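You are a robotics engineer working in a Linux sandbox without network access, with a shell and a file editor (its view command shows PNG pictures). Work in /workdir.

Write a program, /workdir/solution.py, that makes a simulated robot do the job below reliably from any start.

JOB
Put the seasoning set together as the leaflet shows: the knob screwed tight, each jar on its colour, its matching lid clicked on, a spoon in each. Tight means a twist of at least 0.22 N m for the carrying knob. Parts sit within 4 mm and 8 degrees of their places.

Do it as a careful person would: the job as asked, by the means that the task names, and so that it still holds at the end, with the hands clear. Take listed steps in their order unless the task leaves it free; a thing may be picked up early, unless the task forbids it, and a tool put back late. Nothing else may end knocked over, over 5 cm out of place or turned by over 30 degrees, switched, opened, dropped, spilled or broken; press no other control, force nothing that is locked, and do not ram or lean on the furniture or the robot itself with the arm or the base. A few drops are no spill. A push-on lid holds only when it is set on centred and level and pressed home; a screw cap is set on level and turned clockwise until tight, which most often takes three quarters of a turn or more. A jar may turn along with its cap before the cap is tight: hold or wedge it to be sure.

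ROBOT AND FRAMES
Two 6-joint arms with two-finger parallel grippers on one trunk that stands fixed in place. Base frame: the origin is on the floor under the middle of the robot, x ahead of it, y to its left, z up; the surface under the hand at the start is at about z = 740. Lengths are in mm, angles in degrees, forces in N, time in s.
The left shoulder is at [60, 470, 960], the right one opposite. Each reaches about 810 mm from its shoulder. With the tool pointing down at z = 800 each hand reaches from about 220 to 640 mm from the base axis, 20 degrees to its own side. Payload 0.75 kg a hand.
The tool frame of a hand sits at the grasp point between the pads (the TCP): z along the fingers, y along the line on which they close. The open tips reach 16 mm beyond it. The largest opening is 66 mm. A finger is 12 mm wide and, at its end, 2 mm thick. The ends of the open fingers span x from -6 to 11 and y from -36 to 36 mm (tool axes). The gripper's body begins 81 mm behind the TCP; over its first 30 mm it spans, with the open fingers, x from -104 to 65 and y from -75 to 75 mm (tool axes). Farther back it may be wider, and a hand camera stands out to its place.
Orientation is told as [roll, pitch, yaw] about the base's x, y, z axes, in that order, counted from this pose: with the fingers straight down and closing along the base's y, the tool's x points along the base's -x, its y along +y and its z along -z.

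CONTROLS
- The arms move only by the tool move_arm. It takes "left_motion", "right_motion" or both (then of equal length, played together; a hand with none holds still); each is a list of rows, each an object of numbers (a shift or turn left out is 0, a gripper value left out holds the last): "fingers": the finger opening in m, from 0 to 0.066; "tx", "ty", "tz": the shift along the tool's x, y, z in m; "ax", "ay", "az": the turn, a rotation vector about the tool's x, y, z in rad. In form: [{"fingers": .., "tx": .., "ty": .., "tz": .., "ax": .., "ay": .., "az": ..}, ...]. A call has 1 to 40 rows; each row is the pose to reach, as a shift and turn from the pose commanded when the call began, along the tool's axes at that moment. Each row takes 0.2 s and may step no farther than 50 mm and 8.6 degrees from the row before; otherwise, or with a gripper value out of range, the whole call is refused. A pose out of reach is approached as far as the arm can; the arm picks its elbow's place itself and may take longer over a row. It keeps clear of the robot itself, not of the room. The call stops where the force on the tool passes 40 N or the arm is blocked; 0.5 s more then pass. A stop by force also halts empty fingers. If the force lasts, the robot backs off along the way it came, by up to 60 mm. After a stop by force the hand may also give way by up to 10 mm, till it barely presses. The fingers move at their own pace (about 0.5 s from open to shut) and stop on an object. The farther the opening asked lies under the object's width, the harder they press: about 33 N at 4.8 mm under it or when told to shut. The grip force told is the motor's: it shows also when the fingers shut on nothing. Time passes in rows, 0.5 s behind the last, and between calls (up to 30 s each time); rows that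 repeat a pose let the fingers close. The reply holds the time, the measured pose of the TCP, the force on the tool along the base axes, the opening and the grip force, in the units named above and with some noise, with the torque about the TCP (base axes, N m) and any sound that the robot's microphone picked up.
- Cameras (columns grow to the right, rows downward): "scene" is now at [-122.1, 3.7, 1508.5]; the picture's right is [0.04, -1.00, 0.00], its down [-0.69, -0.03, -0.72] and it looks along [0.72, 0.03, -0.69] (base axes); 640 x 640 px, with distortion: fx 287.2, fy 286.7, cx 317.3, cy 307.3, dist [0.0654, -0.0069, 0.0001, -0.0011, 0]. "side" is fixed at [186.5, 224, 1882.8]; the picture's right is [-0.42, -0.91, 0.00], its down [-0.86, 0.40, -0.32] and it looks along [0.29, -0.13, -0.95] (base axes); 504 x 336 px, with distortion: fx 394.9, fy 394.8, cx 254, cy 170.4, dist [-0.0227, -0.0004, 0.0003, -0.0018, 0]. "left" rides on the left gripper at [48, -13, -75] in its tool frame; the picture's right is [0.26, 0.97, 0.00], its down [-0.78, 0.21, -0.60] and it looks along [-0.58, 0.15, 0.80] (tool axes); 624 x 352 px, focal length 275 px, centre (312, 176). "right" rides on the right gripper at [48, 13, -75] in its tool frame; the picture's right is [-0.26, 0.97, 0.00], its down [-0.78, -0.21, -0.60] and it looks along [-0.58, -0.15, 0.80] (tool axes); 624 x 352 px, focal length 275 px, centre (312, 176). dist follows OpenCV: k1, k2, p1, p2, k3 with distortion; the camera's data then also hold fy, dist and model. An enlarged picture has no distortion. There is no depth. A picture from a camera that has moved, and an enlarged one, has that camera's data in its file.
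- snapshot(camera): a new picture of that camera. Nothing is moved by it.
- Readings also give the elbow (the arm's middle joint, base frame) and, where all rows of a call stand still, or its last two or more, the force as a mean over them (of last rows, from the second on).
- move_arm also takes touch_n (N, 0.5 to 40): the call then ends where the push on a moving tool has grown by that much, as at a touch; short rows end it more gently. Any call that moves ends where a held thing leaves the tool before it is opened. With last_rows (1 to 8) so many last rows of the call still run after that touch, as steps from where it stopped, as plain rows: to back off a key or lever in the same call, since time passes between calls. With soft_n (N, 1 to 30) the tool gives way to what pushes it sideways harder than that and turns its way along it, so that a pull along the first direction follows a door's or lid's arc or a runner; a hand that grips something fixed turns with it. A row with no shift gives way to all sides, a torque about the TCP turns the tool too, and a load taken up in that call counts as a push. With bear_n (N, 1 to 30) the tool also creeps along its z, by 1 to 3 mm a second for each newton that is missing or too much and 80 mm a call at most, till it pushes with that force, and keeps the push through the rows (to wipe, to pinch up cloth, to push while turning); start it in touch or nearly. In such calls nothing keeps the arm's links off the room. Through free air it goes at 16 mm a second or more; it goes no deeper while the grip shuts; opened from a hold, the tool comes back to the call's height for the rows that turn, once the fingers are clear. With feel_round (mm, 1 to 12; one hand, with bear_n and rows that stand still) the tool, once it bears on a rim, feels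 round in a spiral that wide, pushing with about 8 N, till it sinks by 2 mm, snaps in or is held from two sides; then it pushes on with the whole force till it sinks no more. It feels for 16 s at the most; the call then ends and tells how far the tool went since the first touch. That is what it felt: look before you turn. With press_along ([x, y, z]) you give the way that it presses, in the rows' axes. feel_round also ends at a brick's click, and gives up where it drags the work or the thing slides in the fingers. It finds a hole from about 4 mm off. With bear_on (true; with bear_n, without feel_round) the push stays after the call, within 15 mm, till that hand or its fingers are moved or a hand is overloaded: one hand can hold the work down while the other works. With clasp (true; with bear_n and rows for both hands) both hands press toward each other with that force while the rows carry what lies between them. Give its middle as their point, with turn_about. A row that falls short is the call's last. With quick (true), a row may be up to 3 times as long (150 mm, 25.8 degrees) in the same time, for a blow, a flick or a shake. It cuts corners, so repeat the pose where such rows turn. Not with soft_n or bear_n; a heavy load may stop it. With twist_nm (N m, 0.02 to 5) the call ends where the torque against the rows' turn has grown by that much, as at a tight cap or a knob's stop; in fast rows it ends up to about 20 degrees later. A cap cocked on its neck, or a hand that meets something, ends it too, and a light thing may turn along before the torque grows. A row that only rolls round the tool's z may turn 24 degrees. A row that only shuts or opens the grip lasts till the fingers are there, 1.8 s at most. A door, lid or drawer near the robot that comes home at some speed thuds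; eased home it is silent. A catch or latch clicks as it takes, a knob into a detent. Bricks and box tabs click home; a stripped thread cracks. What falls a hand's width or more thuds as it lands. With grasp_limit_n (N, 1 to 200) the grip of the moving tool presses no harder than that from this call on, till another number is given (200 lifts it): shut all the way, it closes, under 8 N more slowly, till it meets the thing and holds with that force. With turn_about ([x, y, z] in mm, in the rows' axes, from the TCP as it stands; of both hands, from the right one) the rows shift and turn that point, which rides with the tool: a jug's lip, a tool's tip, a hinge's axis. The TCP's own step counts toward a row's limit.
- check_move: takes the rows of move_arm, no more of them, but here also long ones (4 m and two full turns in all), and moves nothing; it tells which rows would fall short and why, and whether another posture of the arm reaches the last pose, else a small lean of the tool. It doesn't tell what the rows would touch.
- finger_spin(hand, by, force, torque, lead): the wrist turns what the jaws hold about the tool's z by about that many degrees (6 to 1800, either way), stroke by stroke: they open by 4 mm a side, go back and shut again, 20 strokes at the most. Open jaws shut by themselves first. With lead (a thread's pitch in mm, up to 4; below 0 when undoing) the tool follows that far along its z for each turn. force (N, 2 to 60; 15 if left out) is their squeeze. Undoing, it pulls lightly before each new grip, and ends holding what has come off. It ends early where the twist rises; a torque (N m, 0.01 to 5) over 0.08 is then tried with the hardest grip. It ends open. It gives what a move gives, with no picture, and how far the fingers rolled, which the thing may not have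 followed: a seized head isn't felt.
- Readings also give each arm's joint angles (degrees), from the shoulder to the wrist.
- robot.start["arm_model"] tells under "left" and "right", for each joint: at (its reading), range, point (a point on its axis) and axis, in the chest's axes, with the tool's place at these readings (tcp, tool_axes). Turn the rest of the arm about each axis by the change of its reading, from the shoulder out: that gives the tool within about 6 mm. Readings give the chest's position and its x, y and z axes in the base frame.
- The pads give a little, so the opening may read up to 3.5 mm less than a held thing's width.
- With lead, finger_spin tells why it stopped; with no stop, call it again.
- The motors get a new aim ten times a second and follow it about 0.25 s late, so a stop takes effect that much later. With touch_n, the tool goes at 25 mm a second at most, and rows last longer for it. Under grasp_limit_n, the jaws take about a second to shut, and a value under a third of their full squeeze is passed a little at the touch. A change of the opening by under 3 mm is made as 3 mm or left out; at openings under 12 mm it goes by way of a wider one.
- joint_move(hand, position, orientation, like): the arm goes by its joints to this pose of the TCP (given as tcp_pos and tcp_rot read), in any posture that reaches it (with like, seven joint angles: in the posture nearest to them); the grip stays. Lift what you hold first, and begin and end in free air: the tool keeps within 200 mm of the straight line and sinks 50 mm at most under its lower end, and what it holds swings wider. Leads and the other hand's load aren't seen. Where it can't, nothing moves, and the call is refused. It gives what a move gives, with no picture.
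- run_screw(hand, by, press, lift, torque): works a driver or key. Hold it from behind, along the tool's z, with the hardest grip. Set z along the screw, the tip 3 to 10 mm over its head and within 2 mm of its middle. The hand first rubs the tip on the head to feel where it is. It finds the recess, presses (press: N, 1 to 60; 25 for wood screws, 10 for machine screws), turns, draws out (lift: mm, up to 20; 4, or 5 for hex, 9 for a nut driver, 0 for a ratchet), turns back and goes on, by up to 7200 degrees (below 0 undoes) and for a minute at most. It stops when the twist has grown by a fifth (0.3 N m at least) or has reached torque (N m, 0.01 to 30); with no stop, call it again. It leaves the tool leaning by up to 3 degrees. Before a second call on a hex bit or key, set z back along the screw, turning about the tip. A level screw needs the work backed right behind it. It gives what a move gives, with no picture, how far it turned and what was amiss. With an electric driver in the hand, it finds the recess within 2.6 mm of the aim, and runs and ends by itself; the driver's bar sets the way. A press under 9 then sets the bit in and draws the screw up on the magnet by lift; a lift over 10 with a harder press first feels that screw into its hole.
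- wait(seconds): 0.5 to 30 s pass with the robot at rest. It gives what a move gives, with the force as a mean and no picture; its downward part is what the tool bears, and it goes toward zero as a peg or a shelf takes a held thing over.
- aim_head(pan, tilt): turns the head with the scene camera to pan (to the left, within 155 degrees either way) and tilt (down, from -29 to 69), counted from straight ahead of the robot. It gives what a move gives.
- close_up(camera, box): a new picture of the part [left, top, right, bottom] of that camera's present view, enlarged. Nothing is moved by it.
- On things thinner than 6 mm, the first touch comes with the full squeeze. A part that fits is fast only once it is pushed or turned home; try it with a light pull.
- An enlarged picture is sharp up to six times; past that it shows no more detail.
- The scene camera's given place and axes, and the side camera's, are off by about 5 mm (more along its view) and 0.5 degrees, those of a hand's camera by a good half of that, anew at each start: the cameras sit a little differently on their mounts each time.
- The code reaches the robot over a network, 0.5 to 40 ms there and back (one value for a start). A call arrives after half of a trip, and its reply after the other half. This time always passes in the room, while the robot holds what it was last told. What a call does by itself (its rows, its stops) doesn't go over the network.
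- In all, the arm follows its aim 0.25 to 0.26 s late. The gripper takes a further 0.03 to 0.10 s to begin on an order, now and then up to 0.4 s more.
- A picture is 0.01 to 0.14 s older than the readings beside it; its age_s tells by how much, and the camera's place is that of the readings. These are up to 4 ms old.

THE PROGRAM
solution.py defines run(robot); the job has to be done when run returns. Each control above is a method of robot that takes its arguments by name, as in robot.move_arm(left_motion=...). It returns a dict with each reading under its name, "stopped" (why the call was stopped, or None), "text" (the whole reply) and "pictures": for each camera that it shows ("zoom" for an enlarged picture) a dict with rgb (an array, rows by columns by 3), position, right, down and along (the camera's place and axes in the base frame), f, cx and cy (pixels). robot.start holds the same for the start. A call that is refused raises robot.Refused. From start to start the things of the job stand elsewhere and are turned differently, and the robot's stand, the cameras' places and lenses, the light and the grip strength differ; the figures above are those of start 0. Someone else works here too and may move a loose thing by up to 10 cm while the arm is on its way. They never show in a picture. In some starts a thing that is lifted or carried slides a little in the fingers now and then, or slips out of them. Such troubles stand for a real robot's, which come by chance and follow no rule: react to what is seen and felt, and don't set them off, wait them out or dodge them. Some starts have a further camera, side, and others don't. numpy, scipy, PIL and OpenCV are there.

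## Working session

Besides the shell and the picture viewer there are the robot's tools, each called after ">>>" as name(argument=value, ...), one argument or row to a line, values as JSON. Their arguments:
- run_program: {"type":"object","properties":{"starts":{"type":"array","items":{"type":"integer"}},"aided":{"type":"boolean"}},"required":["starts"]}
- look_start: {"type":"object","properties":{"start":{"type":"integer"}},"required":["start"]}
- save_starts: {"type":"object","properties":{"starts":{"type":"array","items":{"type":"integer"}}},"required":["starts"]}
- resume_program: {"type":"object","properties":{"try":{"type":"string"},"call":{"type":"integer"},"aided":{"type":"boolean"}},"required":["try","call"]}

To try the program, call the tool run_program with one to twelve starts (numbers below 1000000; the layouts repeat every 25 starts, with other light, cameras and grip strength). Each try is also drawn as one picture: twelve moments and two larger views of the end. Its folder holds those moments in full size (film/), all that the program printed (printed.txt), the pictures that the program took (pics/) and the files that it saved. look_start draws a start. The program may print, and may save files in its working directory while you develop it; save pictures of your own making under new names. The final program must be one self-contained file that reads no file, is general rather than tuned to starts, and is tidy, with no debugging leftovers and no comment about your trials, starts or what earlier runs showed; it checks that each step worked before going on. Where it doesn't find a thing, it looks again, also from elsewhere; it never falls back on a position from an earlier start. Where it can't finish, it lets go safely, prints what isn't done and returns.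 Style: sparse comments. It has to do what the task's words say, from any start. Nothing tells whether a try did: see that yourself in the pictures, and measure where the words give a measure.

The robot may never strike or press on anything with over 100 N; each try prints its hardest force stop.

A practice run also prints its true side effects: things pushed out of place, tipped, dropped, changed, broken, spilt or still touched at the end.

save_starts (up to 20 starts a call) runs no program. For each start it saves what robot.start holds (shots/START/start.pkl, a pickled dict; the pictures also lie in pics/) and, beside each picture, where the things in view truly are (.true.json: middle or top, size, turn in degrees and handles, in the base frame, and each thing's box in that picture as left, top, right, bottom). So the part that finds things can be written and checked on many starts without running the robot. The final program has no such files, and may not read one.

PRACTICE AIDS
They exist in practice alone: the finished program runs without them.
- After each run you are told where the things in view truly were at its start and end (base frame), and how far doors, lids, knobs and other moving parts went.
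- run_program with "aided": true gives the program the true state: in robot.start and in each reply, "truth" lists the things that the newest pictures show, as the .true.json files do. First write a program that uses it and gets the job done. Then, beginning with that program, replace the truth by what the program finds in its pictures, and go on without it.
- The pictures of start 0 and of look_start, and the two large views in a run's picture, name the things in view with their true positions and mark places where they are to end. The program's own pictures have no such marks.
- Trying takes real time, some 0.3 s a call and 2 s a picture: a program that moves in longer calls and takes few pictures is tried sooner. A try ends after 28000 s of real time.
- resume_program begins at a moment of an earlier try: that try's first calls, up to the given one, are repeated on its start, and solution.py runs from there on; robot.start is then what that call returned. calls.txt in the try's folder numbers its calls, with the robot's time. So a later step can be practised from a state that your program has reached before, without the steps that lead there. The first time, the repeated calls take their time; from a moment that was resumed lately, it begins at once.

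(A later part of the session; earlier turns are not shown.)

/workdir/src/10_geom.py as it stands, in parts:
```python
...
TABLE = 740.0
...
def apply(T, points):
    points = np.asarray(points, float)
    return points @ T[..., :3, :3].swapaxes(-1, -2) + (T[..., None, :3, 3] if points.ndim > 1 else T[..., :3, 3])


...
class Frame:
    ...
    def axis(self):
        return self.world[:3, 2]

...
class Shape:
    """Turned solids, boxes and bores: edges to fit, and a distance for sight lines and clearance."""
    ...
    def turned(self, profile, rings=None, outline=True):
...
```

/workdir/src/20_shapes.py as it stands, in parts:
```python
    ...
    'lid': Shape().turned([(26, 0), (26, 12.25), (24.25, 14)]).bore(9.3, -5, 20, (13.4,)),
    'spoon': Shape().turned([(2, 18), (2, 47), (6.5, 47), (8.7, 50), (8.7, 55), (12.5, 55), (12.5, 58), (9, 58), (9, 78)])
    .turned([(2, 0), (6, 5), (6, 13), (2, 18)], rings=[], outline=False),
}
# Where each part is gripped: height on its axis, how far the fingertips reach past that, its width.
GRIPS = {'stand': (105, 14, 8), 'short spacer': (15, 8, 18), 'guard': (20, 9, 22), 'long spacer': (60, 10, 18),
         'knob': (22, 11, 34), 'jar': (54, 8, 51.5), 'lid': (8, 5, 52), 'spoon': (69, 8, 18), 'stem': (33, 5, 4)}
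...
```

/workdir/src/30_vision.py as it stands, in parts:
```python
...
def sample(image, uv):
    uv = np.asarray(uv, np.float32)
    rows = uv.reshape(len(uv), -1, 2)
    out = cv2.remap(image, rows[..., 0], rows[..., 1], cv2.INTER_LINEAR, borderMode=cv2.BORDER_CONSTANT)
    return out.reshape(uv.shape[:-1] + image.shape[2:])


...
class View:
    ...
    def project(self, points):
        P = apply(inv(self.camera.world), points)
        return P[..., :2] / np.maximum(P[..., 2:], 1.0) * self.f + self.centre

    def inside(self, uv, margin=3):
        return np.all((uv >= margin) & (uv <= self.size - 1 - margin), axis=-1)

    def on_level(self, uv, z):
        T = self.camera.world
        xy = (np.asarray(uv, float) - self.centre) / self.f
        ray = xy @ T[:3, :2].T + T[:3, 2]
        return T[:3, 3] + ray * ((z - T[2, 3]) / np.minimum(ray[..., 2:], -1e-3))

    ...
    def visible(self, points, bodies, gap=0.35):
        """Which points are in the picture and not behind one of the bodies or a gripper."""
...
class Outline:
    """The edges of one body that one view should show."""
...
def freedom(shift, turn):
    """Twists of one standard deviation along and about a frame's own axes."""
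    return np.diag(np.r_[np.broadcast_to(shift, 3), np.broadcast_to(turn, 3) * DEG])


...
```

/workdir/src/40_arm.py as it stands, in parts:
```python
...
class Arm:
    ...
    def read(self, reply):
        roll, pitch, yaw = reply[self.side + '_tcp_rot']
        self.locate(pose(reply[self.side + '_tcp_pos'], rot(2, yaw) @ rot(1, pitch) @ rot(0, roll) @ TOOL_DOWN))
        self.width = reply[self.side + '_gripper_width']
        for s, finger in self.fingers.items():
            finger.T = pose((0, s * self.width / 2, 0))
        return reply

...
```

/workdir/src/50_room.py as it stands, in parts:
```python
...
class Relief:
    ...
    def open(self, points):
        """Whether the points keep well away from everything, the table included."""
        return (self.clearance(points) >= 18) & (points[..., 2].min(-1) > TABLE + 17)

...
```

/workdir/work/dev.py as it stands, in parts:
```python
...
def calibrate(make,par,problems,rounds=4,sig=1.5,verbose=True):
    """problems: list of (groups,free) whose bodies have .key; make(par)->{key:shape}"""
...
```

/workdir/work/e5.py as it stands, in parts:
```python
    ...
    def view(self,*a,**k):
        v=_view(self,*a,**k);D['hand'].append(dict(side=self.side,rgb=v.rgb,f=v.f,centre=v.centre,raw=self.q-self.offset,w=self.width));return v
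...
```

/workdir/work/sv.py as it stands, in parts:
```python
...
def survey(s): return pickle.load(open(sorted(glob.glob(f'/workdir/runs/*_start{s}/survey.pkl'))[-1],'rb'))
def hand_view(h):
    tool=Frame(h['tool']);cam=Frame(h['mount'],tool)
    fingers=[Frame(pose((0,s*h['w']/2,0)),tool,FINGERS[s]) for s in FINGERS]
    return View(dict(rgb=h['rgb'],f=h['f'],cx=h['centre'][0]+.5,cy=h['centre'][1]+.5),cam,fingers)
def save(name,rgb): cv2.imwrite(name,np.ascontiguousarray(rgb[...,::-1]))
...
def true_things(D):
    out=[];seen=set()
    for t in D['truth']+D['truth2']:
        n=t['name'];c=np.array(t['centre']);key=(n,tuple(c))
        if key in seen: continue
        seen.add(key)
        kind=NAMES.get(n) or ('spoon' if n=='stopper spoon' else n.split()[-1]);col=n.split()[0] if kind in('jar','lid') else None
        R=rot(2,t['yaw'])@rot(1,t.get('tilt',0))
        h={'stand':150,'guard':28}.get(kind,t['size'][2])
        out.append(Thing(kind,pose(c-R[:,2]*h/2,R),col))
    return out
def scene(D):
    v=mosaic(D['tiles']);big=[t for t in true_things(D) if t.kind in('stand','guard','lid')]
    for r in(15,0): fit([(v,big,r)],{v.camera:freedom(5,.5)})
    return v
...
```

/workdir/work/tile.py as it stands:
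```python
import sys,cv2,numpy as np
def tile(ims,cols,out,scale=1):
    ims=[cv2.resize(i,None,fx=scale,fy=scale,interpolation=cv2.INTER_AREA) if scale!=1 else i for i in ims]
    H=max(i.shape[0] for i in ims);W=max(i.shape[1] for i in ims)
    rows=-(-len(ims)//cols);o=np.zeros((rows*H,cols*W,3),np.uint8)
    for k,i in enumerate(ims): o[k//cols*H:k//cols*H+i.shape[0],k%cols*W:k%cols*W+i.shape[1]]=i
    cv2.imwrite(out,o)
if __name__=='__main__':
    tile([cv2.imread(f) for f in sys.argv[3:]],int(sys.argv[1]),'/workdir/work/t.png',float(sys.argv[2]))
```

View /workdir/work/t.png

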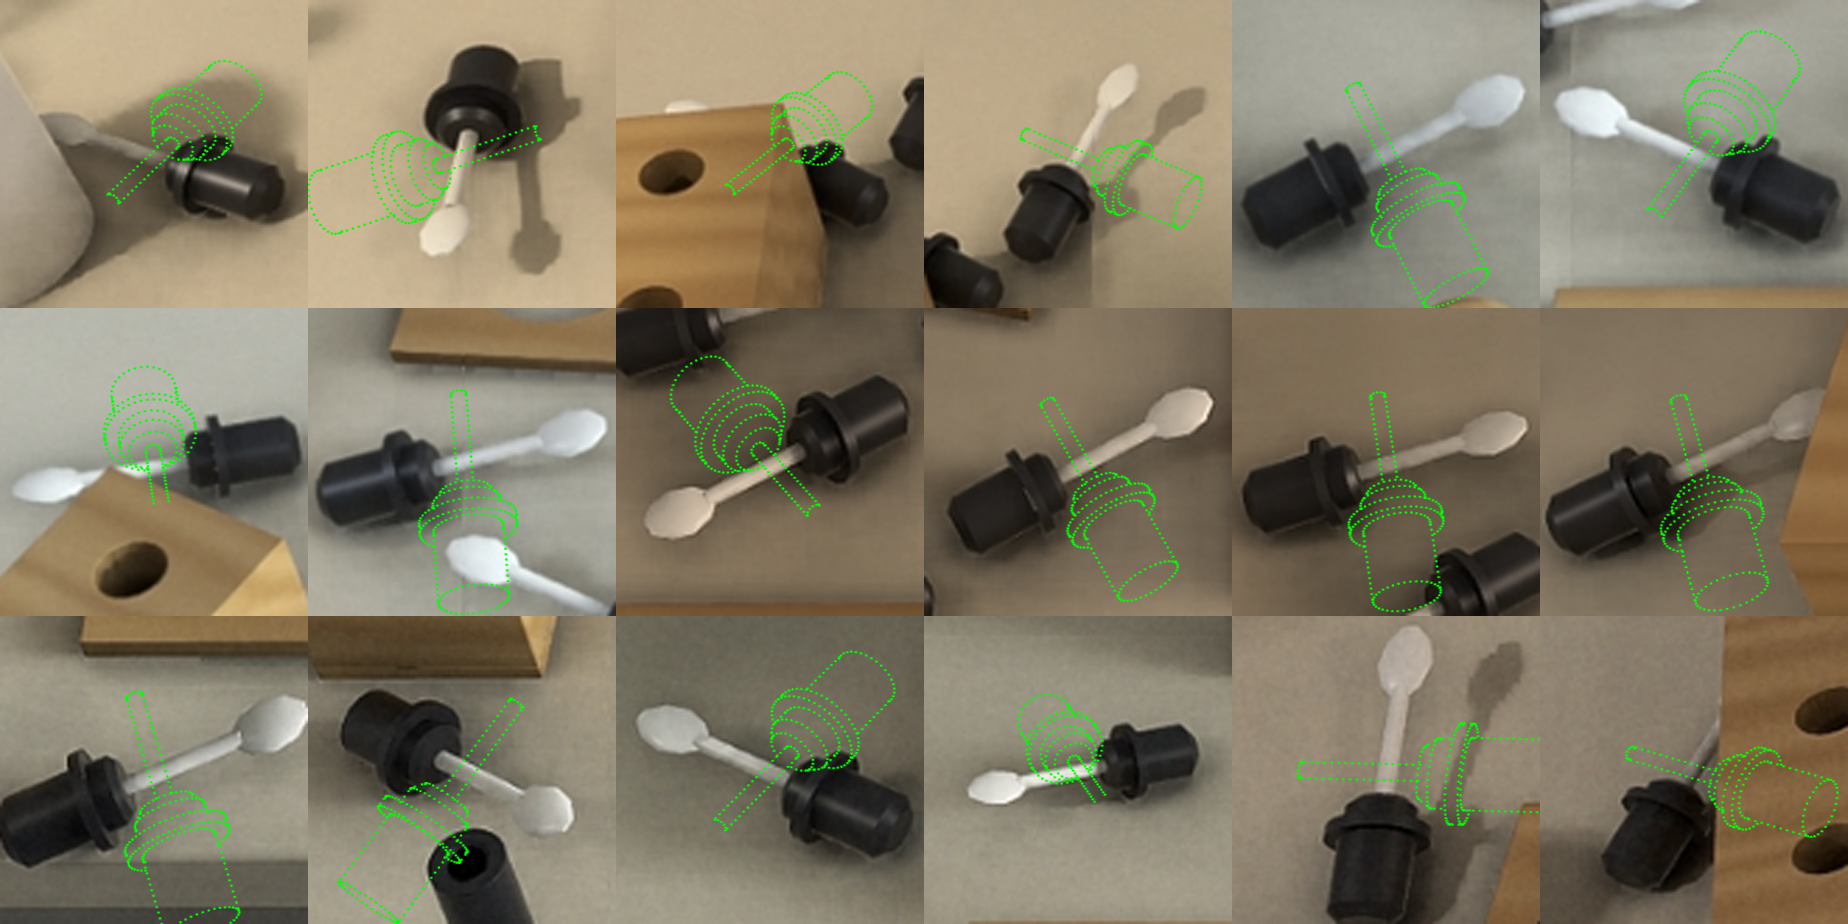

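```bash
cd /workdir; sed -i "s/@rot(1,t.get('tilt',0))/@rot(0,t.get('tilt',0))/" work/sv.py; sed -n 19,60p work/dev.py > work/calib.py; cat > /tmp/a.py <<'EOF'
exec(open('/workdir/work/sv.py').read());exec(open('/workdir/work/calib.py').read())
def make(p):
    g=p.get
    return {'spoon':Shape().turned([(g('rs'),18),(g('rs'),g('z0')),(g('r0'),g('z0')),(g('r1'),g('z1')),(g('r1'),g('z2')),(12.5,g('z2')),(12.5,g('z3')),(g('rh'),g('z3')),(g('rh'),g('z4')),(g('rt'),78)]).turned([(2,0),(6,5),(6,13),(2,18)],rings=[],outline=False)}
par=dict(rs=2,z0=47,r0=6.5,z1=50,r1=8.7,z2=55,z3=58,rh=9,z4=76,rt=7)
probs=[];SV=[]
for s in range(15):
    D=survey(s);v=scene(D);T=true_things(D)
    for t in [t for t in T if t.kind=='spoon' and t.axis[2]<0][:4]:
        t.key='spoon';probs.append(([(v,[t],3)],{t:freedom((1,.5,1),(.5,1.5,0))}));SV.append((v,t))
calibrate(make,par,probs,rounds=6,sig=1.5)
ims=[]
for v,t in SV[4:22]:
        c=v.project(t.middle).astype(int)
        im=cv2.resize(v.rgb[max(c[1]-55,0):c[1]+55,c[0]-55:c[0]+55],None,fx=3.8,fy=3.8,interpolation=cv2.INTER_CUBIC)
        for p in Outline(v,t,(),2).uv: cv2.circle(im,tuple((((p-(c-55)+.5)*3.8-.5)*16).astype(int)),10,(0,255,0),-1,cv2.LINE_AA,4)
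        for z in(0,5,10,18):
            for x in(-6,0,6): cv2.circle(im,tuple((((v.project(apply(t.T,(x,0,z)))-(c-55)+.5)*3.8-.5)*16).astype(int)),20,(255,0,0),-1,cv2.LINE_AA,4)
        ims.append(cv2.resize(im,(418,418)))
save('work/t.png',np.vstack([np.hstack(ims[i:i+4]) for i in range(0,8,4)]))
EOF
python3 /tmp/a.py
```

```text
0 sup 0.555 59 {'rs': 1.69, 'z0': 47.42, 'r0': 6.61, 'z1': 49.31, 'r1': 9.09, 'z2': 54.97, 'z3': 56.48, 'rh': 8.78, 'z4': 76.38, 'rt': 6.58}
1 sup 0.559 59 {'rs': 1.48, 'z0': 47.63, 'r0': 6.85, 'z1': 48.94, 'r1': 9.34, 'z2': 55.08, 'z3': 55.79, 'rh': 8.68, 'z4': 76.57, 'rt': 6.24}
2 sup 0.51 59 {'rs': 1.32, 'z0': 47.8, 'r0': 7.15, 'z1': 48.83, 'r1': 9.73, 'z2': 55.14, 'z3': 55.52, 'rh': 8.93, 'z4': 76.5, 'rt': 6.12}
3 sup 0.492 59 {'rs': 1.77, 'z0': 47.71, 'r0': 6.9, 'z1': 48.79, 'r1': 9.53, 'z2': 54.96, 'z3': 55.21, 'rh': 8.58, 'z4': 76.24, 'rt': 5.75}
4 sup 0.532 59 {'rs': 1.91, 'z0': 47.56, 'r0': 6.71, 'z1': 48.77, 'r1': 9.21, 'z2': 54.83, 'z3': 54.98, 'rh': 8.46, 'z4': 76.0, 'rt': 5.62}
5 sup 0.547 59 {'rs': 1.95, 'z0': 47.48, 'r0': 6.64, 'z1': 48.82, 'r1': 8.91, 'z2': 54.77, 'z3': 54.85, 'rh': 8.42, 'z4': 75.89, 'rt': 5.59}
sd {'rs': 0.07, 'z0': 0.14, 'r0': 0.2, 'z1': 0.16, 'r1': 0.11, 'z2': 0.13, 'z3': 0.13, 'rh': 0.08, 'z4': 0.19, 'rt': 0.27}
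```

View /workdir/work/t.png

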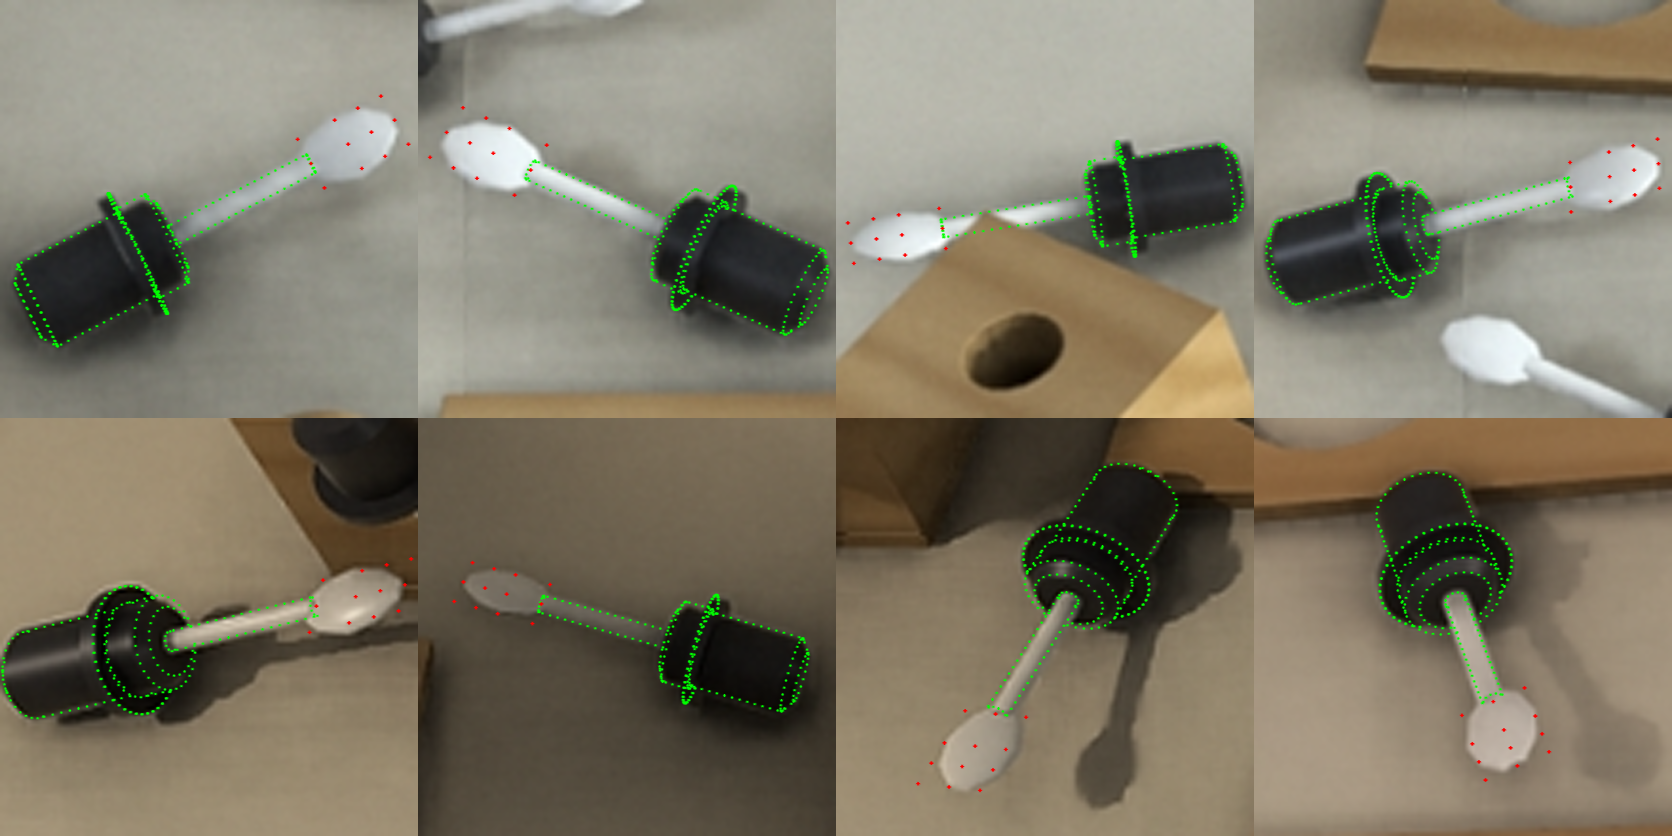

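```bash
cd /workdir; python3 - <<'EOF'
s=open('src/20_shapes.py').read()
a=s.index("    'spoon': Shape()");b=s.index("}\n# Where each")
s=s[:a]+"""    'spoon': Shape().turned([(1.5, 0), (4.5, 2.5), (6, 7), (5.8, 11), (4, 15.5), (2.1, 18), (2.1, 47.3), (6.5, 47.3),
                             (8.7, 49.3), (8.7, 55), (12.5, 55), (12.5, 58), (8.8, 58), (8.8, 75.7), (6, 78)],
                            rings=[(6.5, 47.3), (12.5, 55), (12.5, 58), (6, 78)]),
"""+s[b:]
open('src/20_shapes.py','w').write(s)
EOF
cat > /tmp/a.py <<'EOF'
exec(open('/workdir/work/sv.py').read())
def tones(view):
    logs=np.log(cv2.GaussianBlur(view.rgb.astype(np.float32),(0,0),0.8)+6)
    tone=np.dstack([logs[...,0]-logs[...,1],logs[...,1]-logs[...,2],logs.mean(2)])
    step=int(view.size[0]//150)
    small=tone[::step,::step]
    uv=np.stack(np.meshgrid(np.arange(0,view.size[0],step),np.arange(0,view.size[1],step)),-1)
    P=view.on_level(uv,TABLE)
    on=(np.abs(P[...,0]-500)<290)&(np.abs(P[...,1]-30)<560)
    on[on]=view.visible(P[on],())
    c=small[on];k=cKDTree(c/(1,1,8)).query_ball_point(c[::7]/(1,1,8),.04,return_length=True);ref=c[::7][np.argmax(k)]
    for tol,s in((.06,8),(.045,4),(.04,3)):
        w=(np.exp(-.5*(((small-ref)/(tol,tol,.3))**2).sum(-1))*on).astype(np.float32)
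        ref=((cv2.GaussianBlur(small*w[...,None],(0,0),s)+.02*ref)/(cv2.GaussianBlur(w,(0,0),s)+.02)[...,None]).astype(np.float32)
    return tone-cv2.resize(ref,tuple(view.size))
R={}
def ring(r,z,at=(0,0)): a=np.linspace(0,6.28,24);return np.c_[at[0]+r*np.cos(a),at[1]+r*np.sin(a),z+0*a]
for s in range(15):
    D=survey(s);T=true_things(D)
    for kind,v in [('S',scene(D))]+[('H',hand_view(h)) for h in D['hand'][::2]]:
        t_=tones(v)
        for t in T:
            if t.kind=='spoon': P={'head':ring(3,66),'bowl':ring(1,9)}
            elif t.kind=='lid': P={t.colour:ring(17,14)}
            elif t.kind=='jar': P={'band '+t.colour:ring(25.9,43)}
            elif t.kind=='guard': P={'wood':ring(18,6)}
            elif t.kind=='knob': P={'knob':ring(8,28)}
            elif t.kind=='long spacer': P={'long':ring(3,35)}
            elif t.kind=='short spacer': P={'short side':ring(3,6),'short top':ring(7.5,22),'short hole':ring(1,22)}
            else: continue
            for k,p in P.items():
                p=apply(t.T,p);ok=v.visible(p,[o for o in T if o is not t])&v.inside(v.project(p))
                if ok.mean()>.9: R.setdefault((k,kind),[]).append(np.median(sample(t_,v.project(p)),0))
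for k in sorted(R): a=np.array(R[k]);print(k,len(a),*np.percentile(a,[5,50,95],0).T)
EOF
python3 /tmp/a.py
```

```text
('band blue', 'H') 35 [-0.29 -0.14 -0.06] [-0.47 -0.29 -0.11] [-0.77 -0.49 -0.25]
('band blue', 'S') 15 [-0.2  -0.16 -0.13] [-0.44 -0.38 -0.3 ] [-0.65 -0.6  -0.5 ]
('band green', 'H') 22 [-0.34 -0.22 -0.06] [0.03 0.11 0.24] [-0.9  -0.54 -0.23]
('band green', 'S') 14 [-0.38 -0.27 -0.2 ] [0.13 0.17 0.25] [-0.75 -0.66 -0.61]
('band red', 'H') 26 [0.01 0.26 0.75] [-0.02 -0.    0.01] [-0.65 -0.47 -0.14]
('band red', 'S') 15 [0.35 0.44 0.55] [-0.03 -0.01  0.01] [-0.75 -0.63 -0.54]
('band yellow', 'H') 15 [0.03 0.13 0.2 ] [0.09 0.31 0.72] [-0.73 -0.45 -0.18]
('band yellow', 'S') 15 [0.13 0.15 0.17] [0.33 0.45 0.51] [-0.57 -0.43 -0.35]
('blue', 'H') 2 [-0.63 -0.33 -0.04] [-0.67 -0.35 -0.04] [-0.54 -0.26  0.03]
('blue', 'S') 1 [-0.65 -0.65 -0.65] [-0.71 -0.71 -0.71] [-0.62 -0.62 -0.62]
('bowl', 'H') 135 [-0.05 -0.03  0.15] [-0.1  -0.07  0.29] [-0.28  0.22  0.44]
('bowl', 'S') 60 [-0.05 -0.04  0.16] [-0.1  -0.08  0.27] [-0.31  0.25  0.43]
('green', 'H') 28 [-0.71 -0.56 -0.21] [0.12 0.37 0.45] [-0.65 -0.55 -0.32]
('green', 'S') 15 [-0.75 -0.7  -0.64] [0.4  0.45 0.49] [-0.74 -0.68 -0.62]
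('head', 'H') 129 [-0.05 -0.02  0.17] [-0.13 -0.08  0.27] [-1.52 -1.05 -0.15]
('head', 'S') 60 [-0.05 -0.03  0.16] [-0.14 -0.12  0.23] [-1.74 -1.2  -0.64]
('knob', 'H') 17 [0.12 0.15 0.17] [0.17 0.25 0.28] [-0.31 -0.18 -0.06]
('knob', 'S') 15 [0.13 0.16 0.18] [0.24 0.27 0.28] [-0.23 -0.2  -0.1 ]
('long', 'H') 25 [-0.03  0.02  0.08] [-0.08 -0.01  0.08] [-1.53 -1.16 -0.65]
('long', 'S') 15 [-0.03 -0.    0.02] [-0.1  -0.03 -0.  ] [-1.43 -1.26 -1.1 ]
('red', 'H') 22 [0.06 0.81 1.09] [-0.07 -0.04 -0.02] [-0.74 -0.55  0.1 ]
('red', 'S') 15 [1.   1.06 1.15] [-0.05 -0.03 -0.01] [-0.8  -0.7  -0.63]
('short hole', 'H') 18 [-0.05 -0.02  0.03] [-0.1  -0.06  0.03] [-0.67 -0.21  0.04]
('short hole', 'S') 15 [-0.04 -0.01  0.02] [-0.08 -0.    0.04] [-1.75 -1.41 -0.87]
('short side', 'H') 18 [-0.03 -0.    0.02] [-0.07 -0.    0.04] [-0.54 -0.35 -0.01]
('short side', 'S') 15 [-0.03 -0.01  0.01] [-0.07 -0.    0.01] [-0.32 -0.27 -0.14]
('short top', 'H') 18 [-0.03 -0.01  0.04] [-0.07 -0.03  0.04] [-0.26 -0.09  0.08]
('short top', 'S') 15 [-0.06 -0.04 -0.02] [-0.12 -0.1  -0.07] [-0.3  -0.18  0.04]
('wood', 'H') 20 [0.14 0.16 0.18] [0.19 0.24 0.28] [-0.41 -0.31 -0.2 ]
('wood', 'S') 15 [0.16 0.17 0.18] [0.24 0.26 0.28] [-0.52 -0.4  -0.31]
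('yellow', 'H') 25 [-0.01  0.15  0.18] [0.01 0.65 1.39] [-0.43 -0.19  0.16]
('yellow', 'S') 15 [0.17 0.18 0.2 ] [1.15 1.32 1.46] [-0.48 -0.43 -0.36]
```

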